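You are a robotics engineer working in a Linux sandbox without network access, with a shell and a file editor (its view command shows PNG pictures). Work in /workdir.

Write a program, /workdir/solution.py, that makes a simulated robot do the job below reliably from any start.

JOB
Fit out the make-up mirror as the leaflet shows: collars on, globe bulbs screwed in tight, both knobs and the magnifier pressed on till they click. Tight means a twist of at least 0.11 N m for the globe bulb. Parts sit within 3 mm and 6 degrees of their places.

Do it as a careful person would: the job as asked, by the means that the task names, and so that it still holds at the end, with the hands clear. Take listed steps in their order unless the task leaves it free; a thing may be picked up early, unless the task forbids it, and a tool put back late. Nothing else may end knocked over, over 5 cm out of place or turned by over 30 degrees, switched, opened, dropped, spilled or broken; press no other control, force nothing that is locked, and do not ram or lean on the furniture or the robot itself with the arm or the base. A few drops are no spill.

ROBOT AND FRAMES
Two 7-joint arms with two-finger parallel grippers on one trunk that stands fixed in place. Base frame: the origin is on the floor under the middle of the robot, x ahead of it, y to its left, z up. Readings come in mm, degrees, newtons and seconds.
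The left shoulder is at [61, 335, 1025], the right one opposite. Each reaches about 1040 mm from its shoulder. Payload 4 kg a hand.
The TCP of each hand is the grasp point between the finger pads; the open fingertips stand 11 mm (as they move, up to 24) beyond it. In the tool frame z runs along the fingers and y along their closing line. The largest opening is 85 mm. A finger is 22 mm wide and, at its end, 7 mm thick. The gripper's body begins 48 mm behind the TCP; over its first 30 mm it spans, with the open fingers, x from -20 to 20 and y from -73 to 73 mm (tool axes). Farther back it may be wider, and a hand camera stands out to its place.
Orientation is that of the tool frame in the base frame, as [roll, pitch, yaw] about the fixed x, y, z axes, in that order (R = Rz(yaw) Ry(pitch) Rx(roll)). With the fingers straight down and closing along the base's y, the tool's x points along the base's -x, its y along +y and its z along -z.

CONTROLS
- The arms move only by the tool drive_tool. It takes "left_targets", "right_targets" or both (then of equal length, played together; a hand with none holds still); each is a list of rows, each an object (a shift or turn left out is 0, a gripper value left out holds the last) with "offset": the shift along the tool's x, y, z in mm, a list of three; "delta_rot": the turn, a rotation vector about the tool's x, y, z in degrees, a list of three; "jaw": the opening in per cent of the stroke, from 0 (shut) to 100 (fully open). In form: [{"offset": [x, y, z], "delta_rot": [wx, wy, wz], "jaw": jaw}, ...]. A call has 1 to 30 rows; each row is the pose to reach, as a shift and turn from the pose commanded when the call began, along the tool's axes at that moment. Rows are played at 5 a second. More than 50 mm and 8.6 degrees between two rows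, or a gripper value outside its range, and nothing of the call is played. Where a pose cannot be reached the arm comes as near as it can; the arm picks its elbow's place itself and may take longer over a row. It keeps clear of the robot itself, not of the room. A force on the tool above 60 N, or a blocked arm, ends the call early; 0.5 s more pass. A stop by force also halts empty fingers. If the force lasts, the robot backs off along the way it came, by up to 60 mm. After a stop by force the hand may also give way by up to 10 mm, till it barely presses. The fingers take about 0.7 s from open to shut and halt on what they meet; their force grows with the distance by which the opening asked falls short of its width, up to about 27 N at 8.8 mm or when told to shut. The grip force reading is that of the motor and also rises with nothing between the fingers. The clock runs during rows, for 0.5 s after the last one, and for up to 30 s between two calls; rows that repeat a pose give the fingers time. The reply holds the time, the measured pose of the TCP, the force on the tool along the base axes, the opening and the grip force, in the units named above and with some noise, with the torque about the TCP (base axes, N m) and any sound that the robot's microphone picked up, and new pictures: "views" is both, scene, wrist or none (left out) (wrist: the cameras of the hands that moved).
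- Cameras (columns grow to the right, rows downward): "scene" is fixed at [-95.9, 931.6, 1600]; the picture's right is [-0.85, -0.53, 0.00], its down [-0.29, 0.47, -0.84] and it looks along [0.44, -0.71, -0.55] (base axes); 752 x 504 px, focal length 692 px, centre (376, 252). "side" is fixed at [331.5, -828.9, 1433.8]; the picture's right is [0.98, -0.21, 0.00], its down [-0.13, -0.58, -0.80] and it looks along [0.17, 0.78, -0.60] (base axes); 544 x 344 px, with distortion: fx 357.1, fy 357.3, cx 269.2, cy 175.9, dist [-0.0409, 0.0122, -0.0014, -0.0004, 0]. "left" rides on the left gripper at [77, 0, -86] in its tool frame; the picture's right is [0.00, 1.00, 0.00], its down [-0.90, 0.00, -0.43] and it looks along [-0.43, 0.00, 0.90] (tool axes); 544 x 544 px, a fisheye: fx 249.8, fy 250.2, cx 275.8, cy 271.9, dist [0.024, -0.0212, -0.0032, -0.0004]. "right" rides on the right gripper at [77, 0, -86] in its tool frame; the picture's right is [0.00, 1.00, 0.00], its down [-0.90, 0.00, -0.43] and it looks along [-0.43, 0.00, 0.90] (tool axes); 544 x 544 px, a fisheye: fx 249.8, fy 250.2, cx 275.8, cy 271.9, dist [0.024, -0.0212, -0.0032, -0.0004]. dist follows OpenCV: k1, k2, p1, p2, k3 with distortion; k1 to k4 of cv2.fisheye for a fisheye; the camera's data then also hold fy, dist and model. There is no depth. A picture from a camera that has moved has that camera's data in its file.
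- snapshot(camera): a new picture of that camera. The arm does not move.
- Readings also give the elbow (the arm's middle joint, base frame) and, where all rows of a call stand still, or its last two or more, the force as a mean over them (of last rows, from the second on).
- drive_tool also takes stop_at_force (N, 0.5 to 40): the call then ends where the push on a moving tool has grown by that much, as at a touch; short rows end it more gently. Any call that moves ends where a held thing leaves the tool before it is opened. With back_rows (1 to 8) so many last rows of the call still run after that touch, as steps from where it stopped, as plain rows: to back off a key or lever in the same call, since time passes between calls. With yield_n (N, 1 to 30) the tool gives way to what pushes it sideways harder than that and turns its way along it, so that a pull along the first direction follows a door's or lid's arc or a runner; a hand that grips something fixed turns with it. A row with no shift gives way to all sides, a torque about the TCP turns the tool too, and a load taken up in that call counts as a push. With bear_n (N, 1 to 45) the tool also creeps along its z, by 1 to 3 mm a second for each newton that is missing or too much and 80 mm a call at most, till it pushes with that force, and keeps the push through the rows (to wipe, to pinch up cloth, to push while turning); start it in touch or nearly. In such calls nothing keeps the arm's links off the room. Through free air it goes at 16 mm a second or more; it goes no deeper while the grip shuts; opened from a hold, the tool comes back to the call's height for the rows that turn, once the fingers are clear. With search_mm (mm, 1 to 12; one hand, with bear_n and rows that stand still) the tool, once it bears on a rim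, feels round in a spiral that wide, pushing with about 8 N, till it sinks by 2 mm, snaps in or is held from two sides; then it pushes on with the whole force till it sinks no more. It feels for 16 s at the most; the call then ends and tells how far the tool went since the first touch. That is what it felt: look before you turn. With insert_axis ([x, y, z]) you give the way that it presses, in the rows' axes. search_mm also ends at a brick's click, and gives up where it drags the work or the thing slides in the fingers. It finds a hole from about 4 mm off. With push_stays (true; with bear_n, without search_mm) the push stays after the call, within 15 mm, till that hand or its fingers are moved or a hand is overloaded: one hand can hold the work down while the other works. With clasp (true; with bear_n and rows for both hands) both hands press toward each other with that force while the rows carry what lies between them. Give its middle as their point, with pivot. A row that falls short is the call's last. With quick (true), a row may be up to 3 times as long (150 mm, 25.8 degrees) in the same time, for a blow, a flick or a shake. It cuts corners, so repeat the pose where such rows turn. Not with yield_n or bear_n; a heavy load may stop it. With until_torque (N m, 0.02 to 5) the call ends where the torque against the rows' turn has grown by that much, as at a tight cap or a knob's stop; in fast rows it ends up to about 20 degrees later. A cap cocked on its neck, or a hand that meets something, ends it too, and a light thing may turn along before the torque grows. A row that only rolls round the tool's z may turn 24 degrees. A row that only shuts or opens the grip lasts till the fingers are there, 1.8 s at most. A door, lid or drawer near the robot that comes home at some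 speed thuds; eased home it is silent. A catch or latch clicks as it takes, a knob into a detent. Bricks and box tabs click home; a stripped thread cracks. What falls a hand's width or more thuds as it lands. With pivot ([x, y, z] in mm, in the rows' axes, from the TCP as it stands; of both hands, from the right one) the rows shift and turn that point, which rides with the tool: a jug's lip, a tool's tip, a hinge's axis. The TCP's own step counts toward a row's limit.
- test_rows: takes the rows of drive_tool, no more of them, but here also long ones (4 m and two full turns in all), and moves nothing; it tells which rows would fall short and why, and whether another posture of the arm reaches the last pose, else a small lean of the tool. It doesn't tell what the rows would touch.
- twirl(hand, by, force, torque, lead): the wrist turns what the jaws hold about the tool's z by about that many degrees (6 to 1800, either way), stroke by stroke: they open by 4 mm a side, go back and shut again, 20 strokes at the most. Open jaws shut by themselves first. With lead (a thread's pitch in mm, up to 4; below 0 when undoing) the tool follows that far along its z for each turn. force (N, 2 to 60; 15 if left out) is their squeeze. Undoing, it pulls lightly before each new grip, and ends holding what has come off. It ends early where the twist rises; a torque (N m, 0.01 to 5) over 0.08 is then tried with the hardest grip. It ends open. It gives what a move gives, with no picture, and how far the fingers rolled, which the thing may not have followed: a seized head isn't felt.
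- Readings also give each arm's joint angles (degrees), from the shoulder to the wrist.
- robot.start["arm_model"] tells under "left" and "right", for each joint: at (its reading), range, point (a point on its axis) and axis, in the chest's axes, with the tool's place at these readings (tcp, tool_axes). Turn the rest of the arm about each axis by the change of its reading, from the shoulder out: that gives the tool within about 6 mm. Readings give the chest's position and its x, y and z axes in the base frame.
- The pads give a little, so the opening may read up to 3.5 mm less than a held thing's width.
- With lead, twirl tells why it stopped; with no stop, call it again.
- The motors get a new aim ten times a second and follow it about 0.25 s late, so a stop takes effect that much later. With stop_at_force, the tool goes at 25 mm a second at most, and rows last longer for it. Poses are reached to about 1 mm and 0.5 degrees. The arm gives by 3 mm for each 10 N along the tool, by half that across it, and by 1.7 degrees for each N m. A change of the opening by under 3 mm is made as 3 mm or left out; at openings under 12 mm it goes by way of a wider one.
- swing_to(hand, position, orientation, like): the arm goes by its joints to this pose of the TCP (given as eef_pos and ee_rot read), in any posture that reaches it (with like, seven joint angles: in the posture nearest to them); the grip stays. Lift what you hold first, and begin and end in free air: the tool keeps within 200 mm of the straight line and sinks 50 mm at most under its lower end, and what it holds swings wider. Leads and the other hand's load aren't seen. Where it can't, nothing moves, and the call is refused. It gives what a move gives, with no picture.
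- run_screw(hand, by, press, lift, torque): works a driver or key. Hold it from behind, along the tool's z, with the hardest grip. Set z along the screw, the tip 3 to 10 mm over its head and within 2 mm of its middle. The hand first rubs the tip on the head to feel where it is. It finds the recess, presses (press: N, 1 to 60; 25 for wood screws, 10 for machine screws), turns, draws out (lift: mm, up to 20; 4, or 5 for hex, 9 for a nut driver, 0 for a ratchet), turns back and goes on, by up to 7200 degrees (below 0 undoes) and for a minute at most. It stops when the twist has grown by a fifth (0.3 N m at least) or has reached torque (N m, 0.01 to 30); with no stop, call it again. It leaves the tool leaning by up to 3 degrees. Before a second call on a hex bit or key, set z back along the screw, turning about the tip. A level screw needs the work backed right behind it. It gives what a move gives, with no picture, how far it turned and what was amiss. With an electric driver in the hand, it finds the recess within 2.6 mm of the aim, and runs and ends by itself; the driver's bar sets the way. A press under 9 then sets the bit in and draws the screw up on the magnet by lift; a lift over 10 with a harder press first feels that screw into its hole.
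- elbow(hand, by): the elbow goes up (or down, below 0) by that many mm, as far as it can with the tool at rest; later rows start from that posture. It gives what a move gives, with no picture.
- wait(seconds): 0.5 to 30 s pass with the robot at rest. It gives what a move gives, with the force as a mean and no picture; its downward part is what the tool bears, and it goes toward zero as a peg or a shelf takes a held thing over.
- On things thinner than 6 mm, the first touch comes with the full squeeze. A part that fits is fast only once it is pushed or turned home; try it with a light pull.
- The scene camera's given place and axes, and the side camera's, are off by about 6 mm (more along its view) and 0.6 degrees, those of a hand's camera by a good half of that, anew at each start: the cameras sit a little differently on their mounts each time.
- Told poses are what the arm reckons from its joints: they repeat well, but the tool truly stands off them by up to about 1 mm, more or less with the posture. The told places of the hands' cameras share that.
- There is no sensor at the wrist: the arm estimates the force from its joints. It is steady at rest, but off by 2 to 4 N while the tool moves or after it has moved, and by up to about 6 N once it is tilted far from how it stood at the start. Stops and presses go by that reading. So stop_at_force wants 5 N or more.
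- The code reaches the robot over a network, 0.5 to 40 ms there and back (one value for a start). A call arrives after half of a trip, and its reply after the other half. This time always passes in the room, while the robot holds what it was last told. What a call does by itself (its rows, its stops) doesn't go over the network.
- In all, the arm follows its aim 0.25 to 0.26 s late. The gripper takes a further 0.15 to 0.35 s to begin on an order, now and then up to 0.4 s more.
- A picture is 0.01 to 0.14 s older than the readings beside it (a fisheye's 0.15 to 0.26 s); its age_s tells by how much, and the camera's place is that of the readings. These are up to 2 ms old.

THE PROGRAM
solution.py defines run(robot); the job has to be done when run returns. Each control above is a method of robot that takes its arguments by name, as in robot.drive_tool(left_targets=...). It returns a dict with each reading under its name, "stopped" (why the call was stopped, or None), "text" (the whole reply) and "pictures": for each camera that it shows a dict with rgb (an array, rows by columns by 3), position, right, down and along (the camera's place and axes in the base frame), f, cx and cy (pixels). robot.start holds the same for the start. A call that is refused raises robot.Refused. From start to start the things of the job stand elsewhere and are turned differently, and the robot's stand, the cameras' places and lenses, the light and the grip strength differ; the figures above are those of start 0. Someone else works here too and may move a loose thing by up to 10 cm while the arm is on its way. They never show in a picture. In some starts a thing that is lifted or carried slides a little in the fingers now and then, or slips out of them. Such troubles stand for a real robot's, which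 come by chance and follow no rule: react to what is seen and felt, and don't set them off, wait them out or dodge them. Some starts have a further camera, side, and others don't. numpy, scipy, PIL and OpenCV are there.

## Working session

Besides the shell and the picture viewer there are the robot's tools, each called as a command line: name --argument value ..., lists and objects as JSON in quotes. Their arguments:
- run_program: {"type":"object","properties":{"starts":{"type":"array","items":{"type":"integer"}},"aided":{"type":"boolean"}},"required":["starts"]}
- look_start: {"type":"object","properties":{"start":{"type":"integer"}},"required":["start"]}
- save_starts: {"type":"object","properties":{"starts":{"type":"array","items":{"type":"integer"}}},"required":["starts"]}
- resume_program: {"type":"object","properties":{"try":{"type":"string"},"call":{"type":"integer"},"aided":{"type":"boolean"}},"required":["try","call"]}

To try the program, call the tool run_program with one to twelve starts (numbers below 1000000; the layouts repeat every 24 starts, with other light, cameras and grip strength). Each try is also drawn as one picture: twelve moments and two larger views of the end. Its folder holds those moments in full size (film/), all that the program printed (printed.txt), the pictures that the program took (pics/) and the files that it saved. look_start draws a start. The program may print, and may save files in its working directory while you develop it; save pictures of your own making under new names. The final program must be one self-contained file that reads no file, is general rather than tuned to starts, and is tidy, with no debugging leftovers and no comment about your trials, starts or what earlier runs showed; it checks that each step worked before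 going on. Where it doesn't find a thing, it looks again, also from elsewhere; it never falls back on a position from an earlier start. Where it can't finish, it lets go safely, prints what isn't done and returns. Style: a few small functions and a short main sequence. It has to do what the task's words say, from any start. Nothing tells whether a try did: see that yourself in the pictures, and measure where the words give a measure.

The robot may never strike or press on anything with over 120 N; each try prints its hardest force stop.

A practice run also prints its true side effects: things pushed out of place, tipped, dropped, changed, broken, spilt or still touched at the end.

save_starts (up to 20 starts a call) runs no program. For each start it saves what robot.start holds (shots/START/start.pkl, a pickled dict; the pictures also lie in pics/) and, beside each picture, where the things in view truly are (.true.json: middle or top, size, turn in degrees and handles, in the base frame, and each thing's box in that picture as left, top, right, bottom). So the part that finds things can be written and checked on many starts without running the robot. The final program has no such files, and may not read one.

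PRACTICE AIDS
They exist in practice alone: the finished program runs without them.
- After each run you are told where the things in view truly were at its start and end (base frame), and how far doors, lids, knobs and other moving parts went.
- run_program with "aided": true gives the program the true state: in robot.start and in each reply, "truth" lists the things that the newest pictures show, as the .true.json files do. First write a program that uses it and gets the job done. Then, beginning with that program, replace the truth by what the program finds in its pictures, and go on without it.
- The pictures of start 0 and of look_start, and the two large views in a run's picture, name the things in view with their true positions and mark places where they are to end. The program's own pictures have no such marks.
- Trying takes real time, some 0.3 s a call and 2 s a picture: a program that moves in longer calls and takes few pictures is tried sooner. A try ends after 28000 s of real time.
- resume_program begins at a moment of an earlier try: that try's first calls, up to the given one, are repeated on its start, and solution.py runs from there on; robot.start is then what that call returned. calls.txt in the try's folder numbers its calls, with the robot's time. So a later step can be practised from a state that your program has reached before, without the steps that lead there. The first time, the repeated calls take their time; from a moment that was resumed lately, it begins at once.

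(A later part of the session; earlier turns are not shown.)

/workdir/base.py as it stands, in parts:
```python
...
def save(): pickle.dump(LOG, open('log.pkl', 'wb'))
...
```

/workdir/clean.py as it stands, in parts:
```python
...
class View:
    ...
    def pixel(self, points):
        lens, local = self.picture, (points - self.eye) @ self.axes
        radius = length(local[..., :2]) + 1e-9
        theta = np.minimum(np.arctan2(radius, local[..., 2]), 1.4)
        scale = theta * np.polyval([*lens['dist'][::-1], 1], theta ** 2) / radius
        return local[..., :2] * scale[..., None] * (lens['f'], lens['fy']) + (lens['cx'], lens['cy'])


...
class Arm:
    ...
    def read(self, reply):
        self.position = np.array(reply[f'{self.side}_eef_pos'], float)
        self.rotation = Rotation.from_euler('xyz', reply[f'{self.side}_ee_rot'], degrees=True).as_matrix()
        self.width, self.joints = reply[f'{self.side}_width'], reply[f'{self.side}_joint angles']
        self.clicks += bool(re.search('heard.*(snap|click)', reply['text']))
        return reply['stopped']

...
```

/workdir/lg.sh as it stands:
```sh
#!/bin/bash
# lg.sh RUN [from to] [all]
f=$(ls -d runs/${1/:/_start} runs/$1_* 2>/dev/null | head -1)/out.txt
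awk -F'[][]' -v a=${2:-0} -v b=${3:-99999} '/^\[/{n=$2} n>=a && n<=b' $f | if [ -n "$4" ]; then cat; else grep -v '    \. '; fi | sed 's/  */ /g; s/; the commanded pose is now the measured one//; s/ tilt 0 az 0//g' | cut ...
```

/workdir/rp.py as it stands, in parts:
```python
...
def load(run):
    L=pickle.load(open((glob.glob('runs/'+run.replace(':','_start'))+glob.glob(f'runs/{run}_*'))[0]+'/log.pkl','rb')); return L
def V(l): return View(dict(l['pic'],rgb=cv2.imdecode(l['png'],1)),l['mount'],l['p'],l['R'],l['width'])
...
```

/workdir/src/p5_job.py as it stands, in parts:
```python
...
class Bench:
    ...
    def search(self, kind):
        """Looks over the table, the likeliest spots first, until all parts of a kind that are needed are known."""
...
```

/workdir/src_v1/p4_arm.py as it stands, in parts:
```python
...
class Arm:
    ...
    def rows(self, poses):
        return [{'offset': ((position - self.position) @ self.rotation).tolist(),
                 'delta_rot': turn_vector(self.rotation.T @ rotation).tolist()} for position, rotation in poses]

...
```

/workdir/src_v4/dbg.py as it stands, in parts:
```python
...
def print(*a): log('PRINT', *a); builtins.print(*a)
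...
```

```bash
cd /workdir; for s in 230 236 221; do echo == $s; ./lg.sh 024:$s | awk '/> (put_on|press|tighten)/{op=$3" "$4" "$5} /register/{ match($0,/moved \[[^]]*\]/); m=substr($0,RSTART+7,RLENGTH-8); n=split(m,a," "); if (a[1]*a[1]+a[2]*a[2]>0.5) print $1, op, "moved", m }'; done; python - <<'EOF'
from rp import *
L=load('024:216')
print(len(L))
import itertools
tiles=[]
for i in (1,2):
    tiles.append(cv2.imdecode(L[i]['png'],1))
im=Image.open('runs/024_start237/film.png'); print(im.size)
import glob; print(sorted(glob.glob('runs/024_start237/film/*'))[:20])
EOF
```

```text
== 230
[22]  moved -5.6 -2.5 1.1
[848] put_on bulb(95, -118) moved -0. -1.4 0.1
[861] put_on bulb(95, -118) moved  0.6 0.5 -0.1
[866] tighten bulb(95, -118) moved -0.7 -0.7 -0. 
[940] tighten bulb(95, -118) moved  1. 0.5 -0. 
[1051] tighten bulb(20, -118) moved  0.8 0.1 -0. 
== 236
[21]  moved -0.1 -3.8 1.2
[119] put_on knob(-100, -62) moved -0. 1. 0.1
[131] put_on knob(-100, -62) moved  0.3 -0.8 -0. 
[152] put_on knob(-100, 62) moved 0.5 0.8 0. 
[165] put_on knob(-100, 62) moved -0.2 -0.9 -0. 
[218] put_on collar(20, 118) moved -0.1 -0.8 -0. 
[329] put_on collar(20, -118) moved  0.7 -0.3 0. 
[559] tighten bulb(20, 118) moved  0.8 0.4 -0.1
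[674] tighten bulb(-55, 118) moved  0.9 0.5 -0.1
[749] tighten bulb(-55, 118) moved -0.6 -0.5 0. 
[772] put_on bulb(95, -118) moved -0.6 -0.7 0. 
[785] put_on bulb(95, -118) moved 0.6 0.5 0. 
[790] tighten bulb(95, -118) moved -0.7 -0.6 -0.1
[914] put_on bulb(20, -118) moved  0.2 -0.7 0.3
[1068] put_on bulb(-55, -118) moved  0.5 -0.6 -0. 
== 221
[503] tighten bulb(95, 118) moved  0.5 -0.6 -0.1
102
(1280, 1000)
['runs/024_start237/film/00_0s.png', 'runs/024_start237/film/01_54s.png', 'runs/024_start237/film/02_104s.png', 'runs/024_start237/film/03_189s.png', 'runs/024_start237/film/04_296s.png', 'runs/024_start237/film/05_454s.png', 'runs/024_start237/film/06_662s.png', 'runs/024_start237/film/07_816s.png', 'runs/024_start237/film/08_1009s.png', 'runs/024_start237/film/09_1310s.png', 'runs/024_start237/film/10_1612s.png', 'runs/024_start237/film/11_1970s.png']
```

```bash
cd /workdir; ls v | head -50; ls -la runs/024_start237 | head -20
```

```text
a.png
b.png
sc0.png
sc1.png
sc2.png
sc3.png
total 51832
drwxr-xr-x  4 agent agent     4096 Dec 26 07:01 .
drwxr-xr-x 74 agent agent     4096 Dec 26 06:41 ..
-rw-r--r--  1 agent agent    27779 Jan  1  1970 calls.txt
drwxr-xr-x  2 agent agent     4096 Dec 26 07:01 film
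-rw-r--r--  1 agent agent  1718954 Jan  1  1970 film.png
-rw-r--r--  1 agent agent 51081358 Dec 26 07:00 log.pkl
-rw-r--r--  1 agent agent   155193 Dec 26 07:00 out.txt
drwxr-xr-x  2 agent agent    12288 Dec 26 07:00 pics
-rw-r--r--  1 agent agent        0 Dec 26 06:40 printed.txt
-rw-r--r--  1 agent agent    54107 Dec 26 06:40 solution.py
```

```bash
cd /workdir; df -h /workdir | tail -1; du -sh runs; python - <<'EOF'
from rp import *
L=load('024:216')
# the leaflet as the hand camera saw it (rectified), and the finished mirror
best=None
def rect(v,origin,u,w,W,H,k):
    a,b=np.meshgrid(np.arange(W)/k,np.arange(H)/k)
    P=origin+a[...,None]*u+b[...,None]*w
    return cv2.remap(v.rgb,v.pixel(P).astype(np.float32),None,cv2.INTER_CUBIC).clip(0,255).astype(np.uint8)
v=V(L[101])
top=rect(v,np.array([780,190,848.]),np.array([0,-1,0.]),np.array([-1,0,0.]),760,660,2.2)
f=np.array(Image.open('runs/024_start237/film/00_0s.png').convert('RGB')); print(f.shape)
h,w=f.shape[:2]
c=cv2.resize(f[:int(h*.62),int(w*.5):int(w*.92)],(660,660),interpolation=cv2.INTER_CUBIC)
Image.fromarray(np.hstack([top,c])).save('v/a.png')
EOF
```

```text
/dev/vda        252G   12G   70G  15% /
9.4G	runs
(400, 640, 3)
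```

View /workdir/v/a.png

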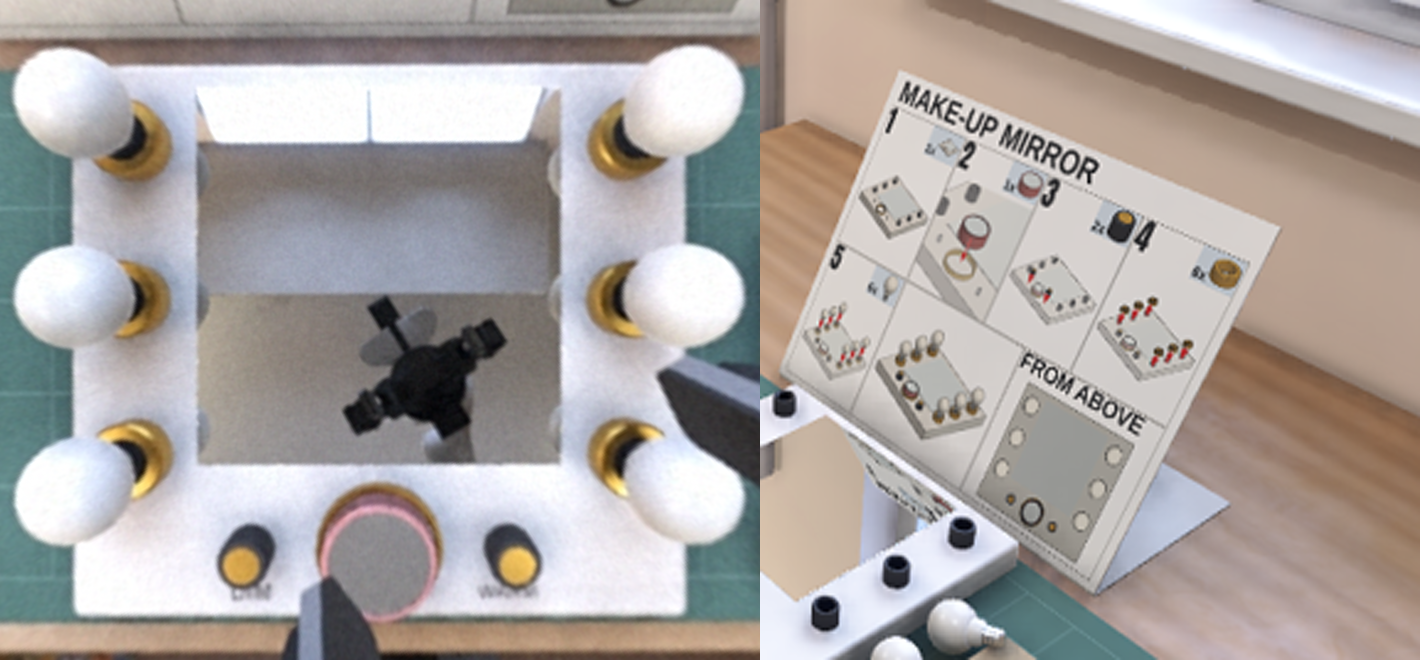

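```bash
cd /workdir; cat > z5.py <<'EOF'
import re,sys,glob,numpy as np,collections
first=collections.Counter(); rows=collections.Counter(); free=0; n=0
for f in sorted(glob.glob(f'runs/{sys.argv[1]}_*/out.txt')):
    for blk in open(f).read().split('> tighten')[1:]:
        st=[l for l in blk.split('\n') if 'until_torque' in l]
        if not st: continue
        k=[i for i,l in enumerate(st) if '!!' in l]; n+=1
        first[k[0]+1 if k else None]+=1; free+=k[0] if k else len(st)
        m=re.search(r'row (\d+)',st[-1]); rows[int(m[1]) if m else None]+=1
print('bulbs',n,'first stop at stroke',dict(first),'free strokes',free,'last stroke stopped in row',dict(rows))
EOF
python z5.py 024; python z5.py 018
```

```text
bulbs 72 first stop at stroke {12: 61, 3: 3, 11: 1, 1: 3, 8: 2, 6: 1, 4: 1} free strokes 709 last stroke stopped in row {3: 51, 2: 19, 4: 2}
bulbs 71 first stop at stroke {12: 62, 10: 1, 1: 1, 3: 2, 2: 1, 7: 2, 9: 1, 11: 1} free strokes 726 last stroke stopped in row {3: 51, 2: 19, 4: 1}
```

```bash
cd /workdir; cat > z6.py <<'EOF'
import re,sys,glob,numpy as np,collections
for f in sorted(glob.glob(f'runs/{sys.argv[1]}_*/out.txt')):
    for blk in open(f).read().split('> tighten')[1:]:
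        st=[l for l in blk.split('\n') if 'until_torque' in l]
        k=[i for i,l in enumerate(st) if '!!' in l]
        if st and (not k or k[0]<11):
            print(f[5:17],blk.split('\n')[0],st[0].split(']')[0],' '.join((re.search(r'row (\d+)',l)[1]+'!' if '!!' in l else '-') for l in st), [re.search(r'F (\[.*?\])',st[k[0]])[1]], re.search(r'q (\[.*?\])',st[k[0]])[1], st[k[0]].split('hand):')[-1][:40])
EOF
python z6.py 024; python z6.py 018
```

```text
024_start217  bulb(95, 118) [499 - - 10! - - - - 14! 14! - - 10! 2! 3! ['[-2.   2.7  1. ]'] [  4  55 -25  71  20  14   5]  the torque grew by the amount asked; th
024_start218  bulb(95, -118) [755 - - - - - - - - - - 14! 6! 3! 3! ['[-2.4  0.8  1.4]'] [ 24  52  11  60  13  52 -55]  the torque grew by the amount asked; th
024_start223  bulb(95, 118) [404 - - 3! - - - - - - - - - 5! 4! ['[ 2.6 -0.9  0.9]'] [ 37  55  28  65   7  33 -49]  the torque grew by the amount asked; th
024_start223  bulb(95, -118) [756 11! - - 7! - - - - - - - - 4! 3! ['[ 1.9 -0.4  0. ]'] [ 25  50   8  71  12  21 -26]  the torque grew by the amount asked; th
024_start230  bulb(95, 118) [494 10! 7! - - - - - - 5! - - - 14! 2! 3! ['[ 0.5  1.1 -0.5]'] [  6  54 -22  71  14  14   8]  the torque grew by the amount asked; th
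024_start236  bulb(95, 118) [440 - - - - - - - 4! - 10! - - 6! 2! 3! ['[-2.3 -1.8  2.4]'] [ 36  54  23  66   4  27 -35]  the torque grew by the amount asked; th
024_start236  bulb(95, -118) [796 - - - - - 9! - - - - - 12! 4! 3! ['[1.9 2.3 4.7]'] [ 24  49  14  76  -4  17 -11]  the torque grew by the amount asked; th
024_start237  bulb(95, 118) [423 - - - 8! - 13! - - 8! 11! 11! - 14! 3! 3! ['[-2.6  3.3  2. ]'] [16 51 -8 73 14 11 -7]  the torque grew by the amount asked; th
024_start237  bulb(20, 118) [548 - - 8! - - - - - - - - 12! 4! 3! ['[-1.3  1.1  2.1]'] [ 20  47  -7  71  13  33 -13]  the torque grew by the amount asked; th
024_start237  bulb(-55, 118) [669 - - - - - - - 13! - - - 7! 3! 3! ['[-1.9  0.7  0.4]'] [ 10  51 -25  61  12  59  32]  the torque grew by the amount asked; th
024_start237  bulb(95, -118) [844 14! - - - 14! - - 14! - - - 7! 3! 3! ['[-2.5 -1.3  3.4]'] [ 33  58  32  56   0  46 -51]  the torque grew by the amount asked; th
018_start28/  bulb(95, -118) [758 - - - - - - - - - 9! - 13! 3! 3! ['[-0.6  0.6 -0.2]'] [  7  52 -18  72  32  20 -21]  the torque grew by the amount asked; th
018_start28/  bulb(20, -118) [874 8! - - - - - - - - - - 12! 3! 3! ['[-1.6  1.  -1.2]'] [  6  49 -26  69  29  42 -18]  the torque grew by the amount asked; th
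018_start37/  bulb(95, 118) [531 - - 11! 14! 9! - - 13! - - - - 6! 3! 3! ['[-0.5  0.7  1.2]'] [  2  50 -17  74  16  18  -1]  the torque grew by the amount asked; th
018_start39/  bulb(95, 118) [536 - 7! - 14! - - - 14! 12! - - - 5! 3! ['[0.7 1.4 1.2]'] [ 26  48   2  71  13  27 -22]  the torque grew by the amount asked; th
018_start39/  bulb(-55, 118) [772 - - - - - - 6! - - - - 14! 3! 3! ['[1.1 1.  1.8]'] [ 23  48 -10  62   9  66 -15]  the torque grew by the amount asked; th
018_start39/  bulb(95, -118) [887 - - 13! - - - - - - - - 7! 2! 2! ['[1.5 0.9 0.6]'] [ 14  48  -3  66  20  45 -40]  the torque grew by the amount asked; th
018_start40/  bulb(95, 118) [402 - - - - - - - - 4! - - - 3! 3! ['[ 0.  -1.4  1.2]'] [ 18  48  -2  63   7  55 -23]  the torque grew by the amount asked; th
018_start40/  bulb(-55, 118) [637 - - - - - - 7! - - - - 13! 3! 3! ['[ 0.6 -0.6  1.3]'] [ 14  37 -11  85   9  54 -11]  the torque grew by the amount asked; th
018_start46/  bulb(95, -118) [1302 - - - - - - - - - - 14! 3! 2! ['[0.3 2.9 1.5]'] [ 38  54  14  60  21  44 -60]  the torque grew by the amount asked; th
```

```bash
cd /workdir; W=250 ./lg.sh 024:230 326 372 all | grep -v register | cut -c1-210; echo; W=200 ./lg.sh 024:237 735 830
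```

```text
[326] refine inspect pic [50] <collar [ 745.6 -198.9 840.2] s 0.64> moved [-0.1 -0.2 0.7] 0.0 
[326] > complete collar(-55, -118)
[326] > put_on collar(-55, -118)
[326] > scan [781.7 262.2 810.1]
[327] . drive l 1 t 445.7 [685.3, -44.4, 965.1] w 85.1 F [-0.1 -0.1 -0.4] Mz -0.22 q [33 48 5 51 -5 61 3]
[328] . drive l 7 t 447.8 [664.0, 213.6, 966.0] w 85.1 F [ 0.7 1.2 -0.7] Mz -0.2 q [19 35 13 76 -8 55 0]
[329] . drive l 2 t 448.7 [665.0, 214.1, 935.0] w 85.1 F [-0.6 0.9 -0.3] Mz -0.33 q [18 37 12 78 -8 52 0]
[330] . drive l 1 t 449.4 [664.9, 214.0, 935.0] w 85.1 F [-0.6 0.9 -0.2] Mz -0.34 q [18 37 12 78 -8 52 0]
[332] . drive l 4 t 450.8 [676.3, 332.9, 934.9] w 85.1 F [-0.1 -0.2 -0.9] Mz -0.17 q [ 4 36 10 78 -10 51 14]
[333] . drive l 2 t 451.7 [676.3, 333.2, 934.5] w 85.1 F [ 0. 0. -0.7] Mz -0.14 q [ 4 36 10 78 -10 51 14]
[334] . drive l 1 t 452.4 [676.3, 333.2, 934.6] w 85.1 F [-0.1 0.1 -1. ] Mz -0.15 q [ 4 36 10 78 -10 51 14]
[335] < scan pic 51 
 <collar [781.2 261.8 811. ] s 0.66>
[335] > pick (<collar [781.2 261.8 811. ] s 0.66>, left, <grip tilt 30 w 36 c 0.6>, R(lean 30 to -10 yaw -10), R(lean 30 to -40 yaw -40))
[336] . drive l 1 t 455.3 [676.3, 333.1, 934.6] w 47.9 F [-0.1 0. -0.9] Mz -0.15 q [ 4 36 10 78 -10 51 14]
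[337] . drive l 4 t 456.7 [776.8, 263.0, 934.4] w 47.9 F [ 0.4 0.9 -0.9] Mz -0.14 q [ 7 42 6 73 -13 36 15]
[338] . drive l 3 t 457.8 [776.5, 263.2, 877.5] w 47.9 F [ 0.7 0.4 -0.3] Mz 0.07 q [ 7 46 5 78 -13 27 16]
[339] . drive l 1 t 458.5 [776.4, 262.8, 877.1] w 47.9 F [ 0.7 0.7 -0.3] Mz 0.04 q [ 7 46 5 78 -13 27 16]
[340] refine pick pic [53] <collar [781.4 261.8 811. ] s 0.63> moved [ 0.2 -0. 0. ] 0.0 
[341] . drive l 2 t 459.4 [775.7, 262.6, 856.6] w 47.9 F [ 1.1 0.8 -0.1] Mz -0.15 q [ 6 47 4 79 -13 24 17]
[342] . drive l 20 {'stop_at_force': 10} t 463.9 [776.2, 262.4, 831.7] w 47.9 F [0.2 0. 0.9] Mz -0.09 q [ 6 50 3 80 -14 21 17]
[343] . drive l 1 t 465.2 [776.3, 262.2, 831.7] w 0.0 F [0.3 0.2 0.9] Mz -0.1 q [ 6 50 3 80 -14 21 17]
[343] TROUBLE the collar is not in the fingers
[343] > recover collar(-55, -118)
[343] > free_hands
[344] . drive l 1 t 466.4 [776.3, 262.2, 831.7] w 11.9 F [0.2 0.2 1. ] Mz -0.09 q [ 6 50 3 80 -14 21 17]
[345] . drive l 3 t 467.5 [775.6, 262.5, 876.8] w 11.9 F [ 0.9 0.6 -1.4] Mz -0.21 q [ 6 46 4 78 -13 27 16]
[346] . drive l 1 t 469.2 [775.6, 262.4, 876.9] w 85.1 F [ 0.8 0.9 -1.4] Mz -0.26 q [ 6 46 4 78 -13 27 16]
[347] . drive l 4 t 470.5 [776.0, 262.7, 972.1] w 85.1 F [ 1.9 1. -1. ] Mz -0.2 q [ 8 40 8 71 -13 40 14]
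[348] . drive l 15 t 474.0 [711.5, -31.1, 972.7] w 85.1 F [ 0. 0.9 -1.1] Mz -0.19 q [ 25 51 -11 44 8 65 69]
[349] . drive l 2 t 474.9 [710.5, -31.8, 971.4] w 85.1 F [ 0. 0.8 -0.6] Mz -0.14 q [ 25 51 -10 44 8 65 69]
[350] . drive l 1 t 475.6 [710.6, -31.8, 971.6] w 85.1 F [-0.1 1. -0.4] Mz -0.14 q [ 25 51 -10 44 8 65 69]
[352] . drive l 1 t 476.4 [710.6, -31.8, 971.5] w 85.1 F [-0.1 0.8 -0.6] Mz -0.14 q [ 25 51 -10 44 8 65 69]
[353] . drive l 11 t 479.2 [684.6, -43.5, 971.3] w 85.1 F [0.8 0.1 0.1] Mz -0.11 q [32 47 3 51 -3 61 2]
[354] . drive l 2 t 480.1 [684.8, -44.6, 965.9] w 85.1 F [-0.6 0.6 0.9] Mz -0.14 q [32 48 3 51 -3 62 2]
[355] . drive l 1 t 480.8 [684.8, -44.5, 966.0] w 85.1 F [-0.7 0.7 0.9] Mz -0.15 q [32 48 3 51 -3 62 2]
[357] . drive l 1 t 481.5 [684.8, -44.4, 966.1] w 85.1 F [-0.5 0.8 0.9] Mz -0.16 q [32 48 3 51 -3 62 2]
[358] . drive l 2 t 482.5 [684.6, -44.4, 972.2] w 85.1 F [ 0.5 -0.5 -1.2] Mz -0.17 q [32 48 3 50 -3 62 2]
[359] . drive l 11 t 485.2 [685.7, -72.0, 971.3] w 85.1 F [0.3 0.4 0. ] Mz -0.19 q [ 38 51 17 46 -15 65 -65]
[360] . drive l 2 t 486.1 [685.7, -72.0, 971.5] w 85.1 F [-0.2 0.5 -0.2] Mz -0.06 q [ 39 50 17 46 -15 65 -65]
[361] . drive l 1 t 486.8 [685.7, -72.0, 971.5] w 85.1 F [-0.2 0.6 -0.2] Mz -0.08 q [ 39 50 17 46 -15 65 -65]
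[362] > scan [776.3 262.2 825. ]
[363] . drive l 1 t 489.5 [685.7, -72.0, 971.4] w 85.1 F [-0.1 0.6 -0.3] Mz -0.07 q [ 39 50 17 46 -15 65 -65]
[364] . drive l 8 t 491.7 [656.6, 200.5, 972.9] w 85.1 F [ 0.6 0. -0.9] Mz -0.11 q [18 34 9 75 -4 57 -4]
[365] . drive l 2 t 492.6 [658.4, 200.1, 944.1] w 85.1 F [0.6 0.1 0.1] Mz -0.06 q [18 35 9 78 -4 52 -4]
[366] . drive l 1 t 493.3 [658.0, 200.3, 944.4] w 85.1 F [0.5 0. 0.2] Mz -0.03 q [18 35 9 78 -4 52 -4]
[368] . drive l 4 t 494.7 [670.0, 320.2, 944.7] w 85.1 F [ 0. 0.7 -0.6] Mz -0.18 q [ 4 35 6 78 -7 52 10]
[369] . drive l 2 t 495.6 [670.1, 319.7, 943.3] w 85.1 F [ 0. 0.8 -0.1] Mz -0.14 q [ 4 35 6 79 -7 52 10]
[370] . drive l 1 t 496.3 [670.2, 319.7, 943.4] w 85.1 F [-0.1 0.8 -0.1] Mz -0.14 q [ 4 35 6 79 -7 52 10]
[371] < scan pic 57 
 <collar [729.5 280.2 810.5] s 0.68>
[371] > scan [ 670.7 -198.6 839.5]
[372] . drive l 3 t 499.0 [619.9, 320.1, 1001.0] w 85.1 F [ 1.1 1.6 -0.5] Mz -0.46 q [ 4 26 7 84 -6 56 10]

[740] register [80] [724.8 -78.7 -0.1] moved [-0.1 0.4 0.1] n 9 
[740] > complete bulb(95, -118)
[740] > put_on bulb(95, -118)
[740] > scan [ 751.4 -257.9 824.5]
[751] < scan pic 81 
 <bulb [ 688.5 -259.2 825.2] tilt 78 az 6 s 0.57> 
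 <bulb [ 750.6 -258. 825. ] tilt 101 az 110 s 0.52>
[751] > pick (<bulb [ 750.6 -258. 825. ] tilt 101 az 110 s 0.52>, right, <grip tilt 80 w 40 c 3.2>, R(lean 21 to -70 yaw 110), R(lean 15 to -35 yaw 42))
[756] refine pick pic [83] <bulb [ 750.7 -258. 825. ] tilt 101 az 110 s 0.52> moved [0.1 0.1 0. ] 0.0 
[759] > set_down (<bulb [ 750.6 -258. 825. ] tilt 101 az 110 s 0.52>, right, <grip tilt 80 w 40 c 3.2>, R(lean 21 to -70 yaw 110), R(lean 15 to -35 yaw 42)) ([ 681.6 -557.6 833.6], R(lean 15 to -35 ya
[765] > put_on bulb(95, -118)
[765] > scan [ 684.5 -559.6 820.7]
[775] < scan pic 84 
 <bulb [ 706.9 -604.1 819.6] tilt 78 az 10 s 0.54> 
 <bulb [ 747.4 -472.4 824.8] tilt 77 az -7 s 0.42>
[775] > scan [ 706.9 -604.1 819.6]
[784] < scan pic 86 
 <bulb [ 707.3 -603.7 819.3] tilt 79 az 10 s 0.50>
[784] > pick (<bulb [ 707.3 -603.7 819.3] tilt 79 az 10 s 0.50>, right, <grip tilt 80 w 40 c 3.2>, R(lean 20 to -78 yaw 6), R(lean 15 to -35 yaw 42))
[789] refine pick pic [88] <bulb [ 706.8 -603.3 819.3] tilt 79 az 10 s 0.56> moved [-0.6 0.4 0. ] 0.0 
[792] > set_down (<bulb [ 707.3 -603.7 819.3] tilt 79 az 10 s 0.50>, right, <grip tilt 80 w 40 c 3.2>, R(lean 20 to -78 yaw 6), R(lean 15 to -35 yaw 42)) ([ 681.6 -557.6 833.6], R(lean 15 to -35 yaw 4
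[798] > put_on bulb(95, -118)
[798] > scan [ 684.5 -559.6 820.7]
[808] < scan pic 89 
 <bulb [ 684.5 -557.8 819.1] tilt 78 az 47 s 0.54> 
 <bulb [ 747.8 -472.3 823.9] tilt 75 az -8 s 0.42>
[808] > pick (<bulb [ 684.5 -557.8 819.1] tilt 78 az 47 s 0.54>, right, <grip tilt 65 w 40 c 2.1>, R(lean 14 to -104 yaw 45), R(lean 65 to 10 yaw 10))
[813] refine pick pic [91] <bulb [ 683.6 -558.4 819.1] tilt 78 az 47 s 0.66> moved [-0.9 -0.6 0. ] 0.0 
[820] register [92] [725.9 -78.2 -0.1] moved [ 1.1 0.5 -0.1] n 1 
[827] > inspect right bulb(95, -118)
```

```bash
cd /workdir; for r in 013 014 015 016 017 018 019 020 021 022 024; do for d in runs/${r}_*; do [ -f $d/out.txt ] || continue; grep -q INJECT $d/out.txt && continue; echo -n "${d#runs/}: "; grep TROUBLE $d/out.txt | sed 's/.*TROUBLE the //; s/.*TROUBLE //' | sort | uniq -c | tr -s ' \n' ' ' | cut -c1-150; echo; done; done | grep -v ': $' | cut -c1-170; ls runs | cut -c1-3 | uniq -c | tr -s ' \n' ' '
```

```text
013_start0:  7 choose a bulb is no longer where it was 1 choose a collar is no longer where it was 8 choose no loose collar was found 3 insert the right hand did 

015_start0:  1 a bulb could not be fitted 8 mirror is not where it was 

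016_start0:  1 collar is not in the fingers 

016_start1:  1 bulb is not at its place 2 fingers met something on their way down 

016_start14:  2 bulb is not at its place 

016_start2:  2 bulb is not at its place 1 knob is not in the fingers 1 left hand met something 2 no loose bulb was found 

016_start5:  1 a bulb could not be fitted 4 a bulb lies where it cannot be gripped 1 bulb is not at its place 1 collar is no longer where it was 6 no loose bulb w

016_start8:  1 a bulb could not be fitted 8 a bulb lies where it cannot be gripped 

017_start25:  1 magnifier did not go in 9 no magnifier lies where it can be gripped 

017_start34:  1 bulb did not go in 1 left hand met something 

018_start30:  1 collar is not in the fingers 4 no loose bulb was found 

018_start36:  1 collar is no longer where it was 

018_start37:  1 collar is no longer where it was 1 left hand met something 

018_start39:  1 left hand met something 1 magnifier is no longer where it was 

018_start41:  1 bulb is not in the fingers 

018_start42:  1 collar is no longer where it was 

018_start46:  1 bulb did not go in 1 bulb is no longer where it was 12 bulb is not in the fingers 

022_start46:  1 bulb is not in the fingers 1 right hand met something 

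024_start217:  1 magnifier is no longer where it was 

024_start224:  1 collar is no longer where it was 

024_start230:  1 collar is not in the fingers 

 1 003 1 004 1 005 1 006 1 007 1 008 1 009 2 010 12 011 1 012 1 013 1 014 1 015 6 016 8 017 12 018 1 022 8 023 12 024 
```

```bash
cd /workdir; for s in 37 39 41 30; do n=$(grep -E 'TROUBLE the .*(met something|not in the fingers)' runs/018_start$s/out.txt | head -1 | sed 's/^\[//; s/\].*//'); echo "== $s $n"; W=260 ./lg.sh 018:$s $((n-5)) $((n+1)) all | grep -v register | sed 's/ q \[[^]]*\]//'; done
```

```text
== 37 231
[226] refine pick pic [36] <collar [615.1 234.6 811.3] s 0.65> moved [0.3 0. 0. ] 0.0 truth-seen [-0.1 0.4 -0.3] tilt 0
[227] . drive l 2 t 324.4 [612.9, 235.2, 855.7] w 48.3 F [ 0. 0.8 -1.1] Mz -0.21
[228] . drive l 20 {'stop_at_force': 10} t 329.0 [613.0, 235.1, 831.0] w 48.3 F [-0.7 0.4 0.5] Mz -0.07
[229] . drive l 1 t 330.6 [612.9, 235.2, 831.0] w 35.4 F [-0.9 0.3 0.4] Mz -0.05
[230] . drive l 3 t 331.7 [613.2, 235.3, 880.0] w 35.4 F [-0.4 0.3 -1.2] Mz -0.16
[231] . drive l 3 t 332.9 [626.2, 152.3, 878.9] w 24.5 F [-0.5 0.4 0.5] Mz -0.19 !! stopped in row 3 (left hand): the held thing left the tool
[231] TROUBLE the left hand met something
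[231] > recover collar(-55, 118)
[231] > free_hands
[232] . drive l 1 t 333.6 [626.3, 152.3, 879.0] w 0.0 F [-0.4 0.7 0.5] Mz -0.2
== 39 219
[214] . drive l 1 t 296.2 [692.7, 135.1, 876.3] w 48.3 F [1.1 1.5 0.8] Mz -0.29
[215] refine pick pic [36] <collar [696.2 133. 810.7] s 0.65> moved [-0.3 -0.2 0. ] 0.0 truth-seen [-1.2 2. 0.3] tilt 0
[216] . drive l 2 t 297.2 [692.6, 134.7, 857.0] w 48.3 F [0.3 0.9 1.5] Mz -0.07
[217] . drive l 20 {'stop_at_force': 10} t 301.7 [692.6, 134.6, 831.2] w 48.3 F [1. 0.2 1.4] Mz -0.31
[218] . drive l 1 t 303.5 [692.6, 134.6, 831.4] w 35.4 F [ 1.6 -0.4 2.2] Mz -0.31
[219] . drive l 3 t 304.7 [692.7, 134.9, 888.2] w 0.0 F [ 1.9 -1.8 0.4] Mz 0.09 !! stopped in row 3 (left hand): the held thing left the tool
[219] TROUBLE the left hand met something
[219] > recover collar(95, 118)
[219] > free_hands
[220] . drive l 1 t 305.4 [692.6, 134.9, 888.2] w 0.0 F [ 1.9 -1.8 0.2] Mz 0.08
== 41 396
[391] . drive r 3 t 545.3 [539.2, -419.3, 875.2] w 74.4 F [ 0. -1.3 -0.1] Mz 0.0
[392] . drive r 1 t 546.0 [539.3, -419.3, 875.4] w 74.4 F [-0.1 -1.3 -0.1] Mz 0.0
[393] refine pick pic [62] <bulb [ 543.2 -434.2 821.7] tilt 76 az -122 s 0.47> moved [0.6 0.5 0. ] 0.0 truth-seen [-1.4 1.3 -1.8] tilt 77
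[394] . drive r 2 t 547.1 [539.1, -419.5, 853.2] w 74.4 F [ 0.4 0.1 -0.1] Mz -0.03
[395] . drive r 20 {'stop_at_force': 10} t 551.6 [540.0, -419.7, 828.7] w 73.9 F [ 1. -0.3 0.5] Mz -0.01
[396] . drive r 1 t 553.5 [540.7, -419.2, 834.1] w 47.2 F [-2.5 -1.3 6.4] Mz 0.0
[396] TROUBLE the bulb is not in the fingers
[396] > recover bulb(95, 118)
[396] > free_hands
[397] . drive r 1 t 555.6 [541.2, -418.8, 837.0] w 59.5 F [ 1.1 -0.3 0.6] Mz -0.03
== 30 175
[170] . drive l 3 t 241.8 [663.9, 157.3, 876.7] w 48.3 F [0. 1. 0.9] Mz 0.07
[171] . drive l 1 t 242.5 [663.8, 157.3, 876.8] w 48.3 F [0.1 1. 0.8] Mz 0.04
[172] refine pick pic [28] <collar [664.1 155.4 811.2] s 0.60> moved [-0.2 -0.3 0. ] 0.0 truth-seen [-1.1 0.6 -0.2] tilt 0
[173] . drive l 2 t 243.5 [663.1, 157.7, 856.2] w 48.3 F [ 0.4 0.8 -0.1] Mz 0.19
[174] . drive l 20 {'stop_at_force': 10} t 248.0 [663.2, 157.5, 831.8] w 48.3 F [-0.5 1.3 0.9] Mz 0.29
[175] . drive l 1 t 249.6 [663.2, 157.5, 831.9] w 0.0 F [-0.5 1.4 0.8] Mz 0.3
[175] TROUBLE the collar is not in the fingers
[175] > recover collar(95, 118)
[175] > free_hands
[176] . drive l 1 t 250.7 [663.2, 157.5, 831.9] w 12.0 F [-0.5 1.4 0.9] Mz 0.3
```

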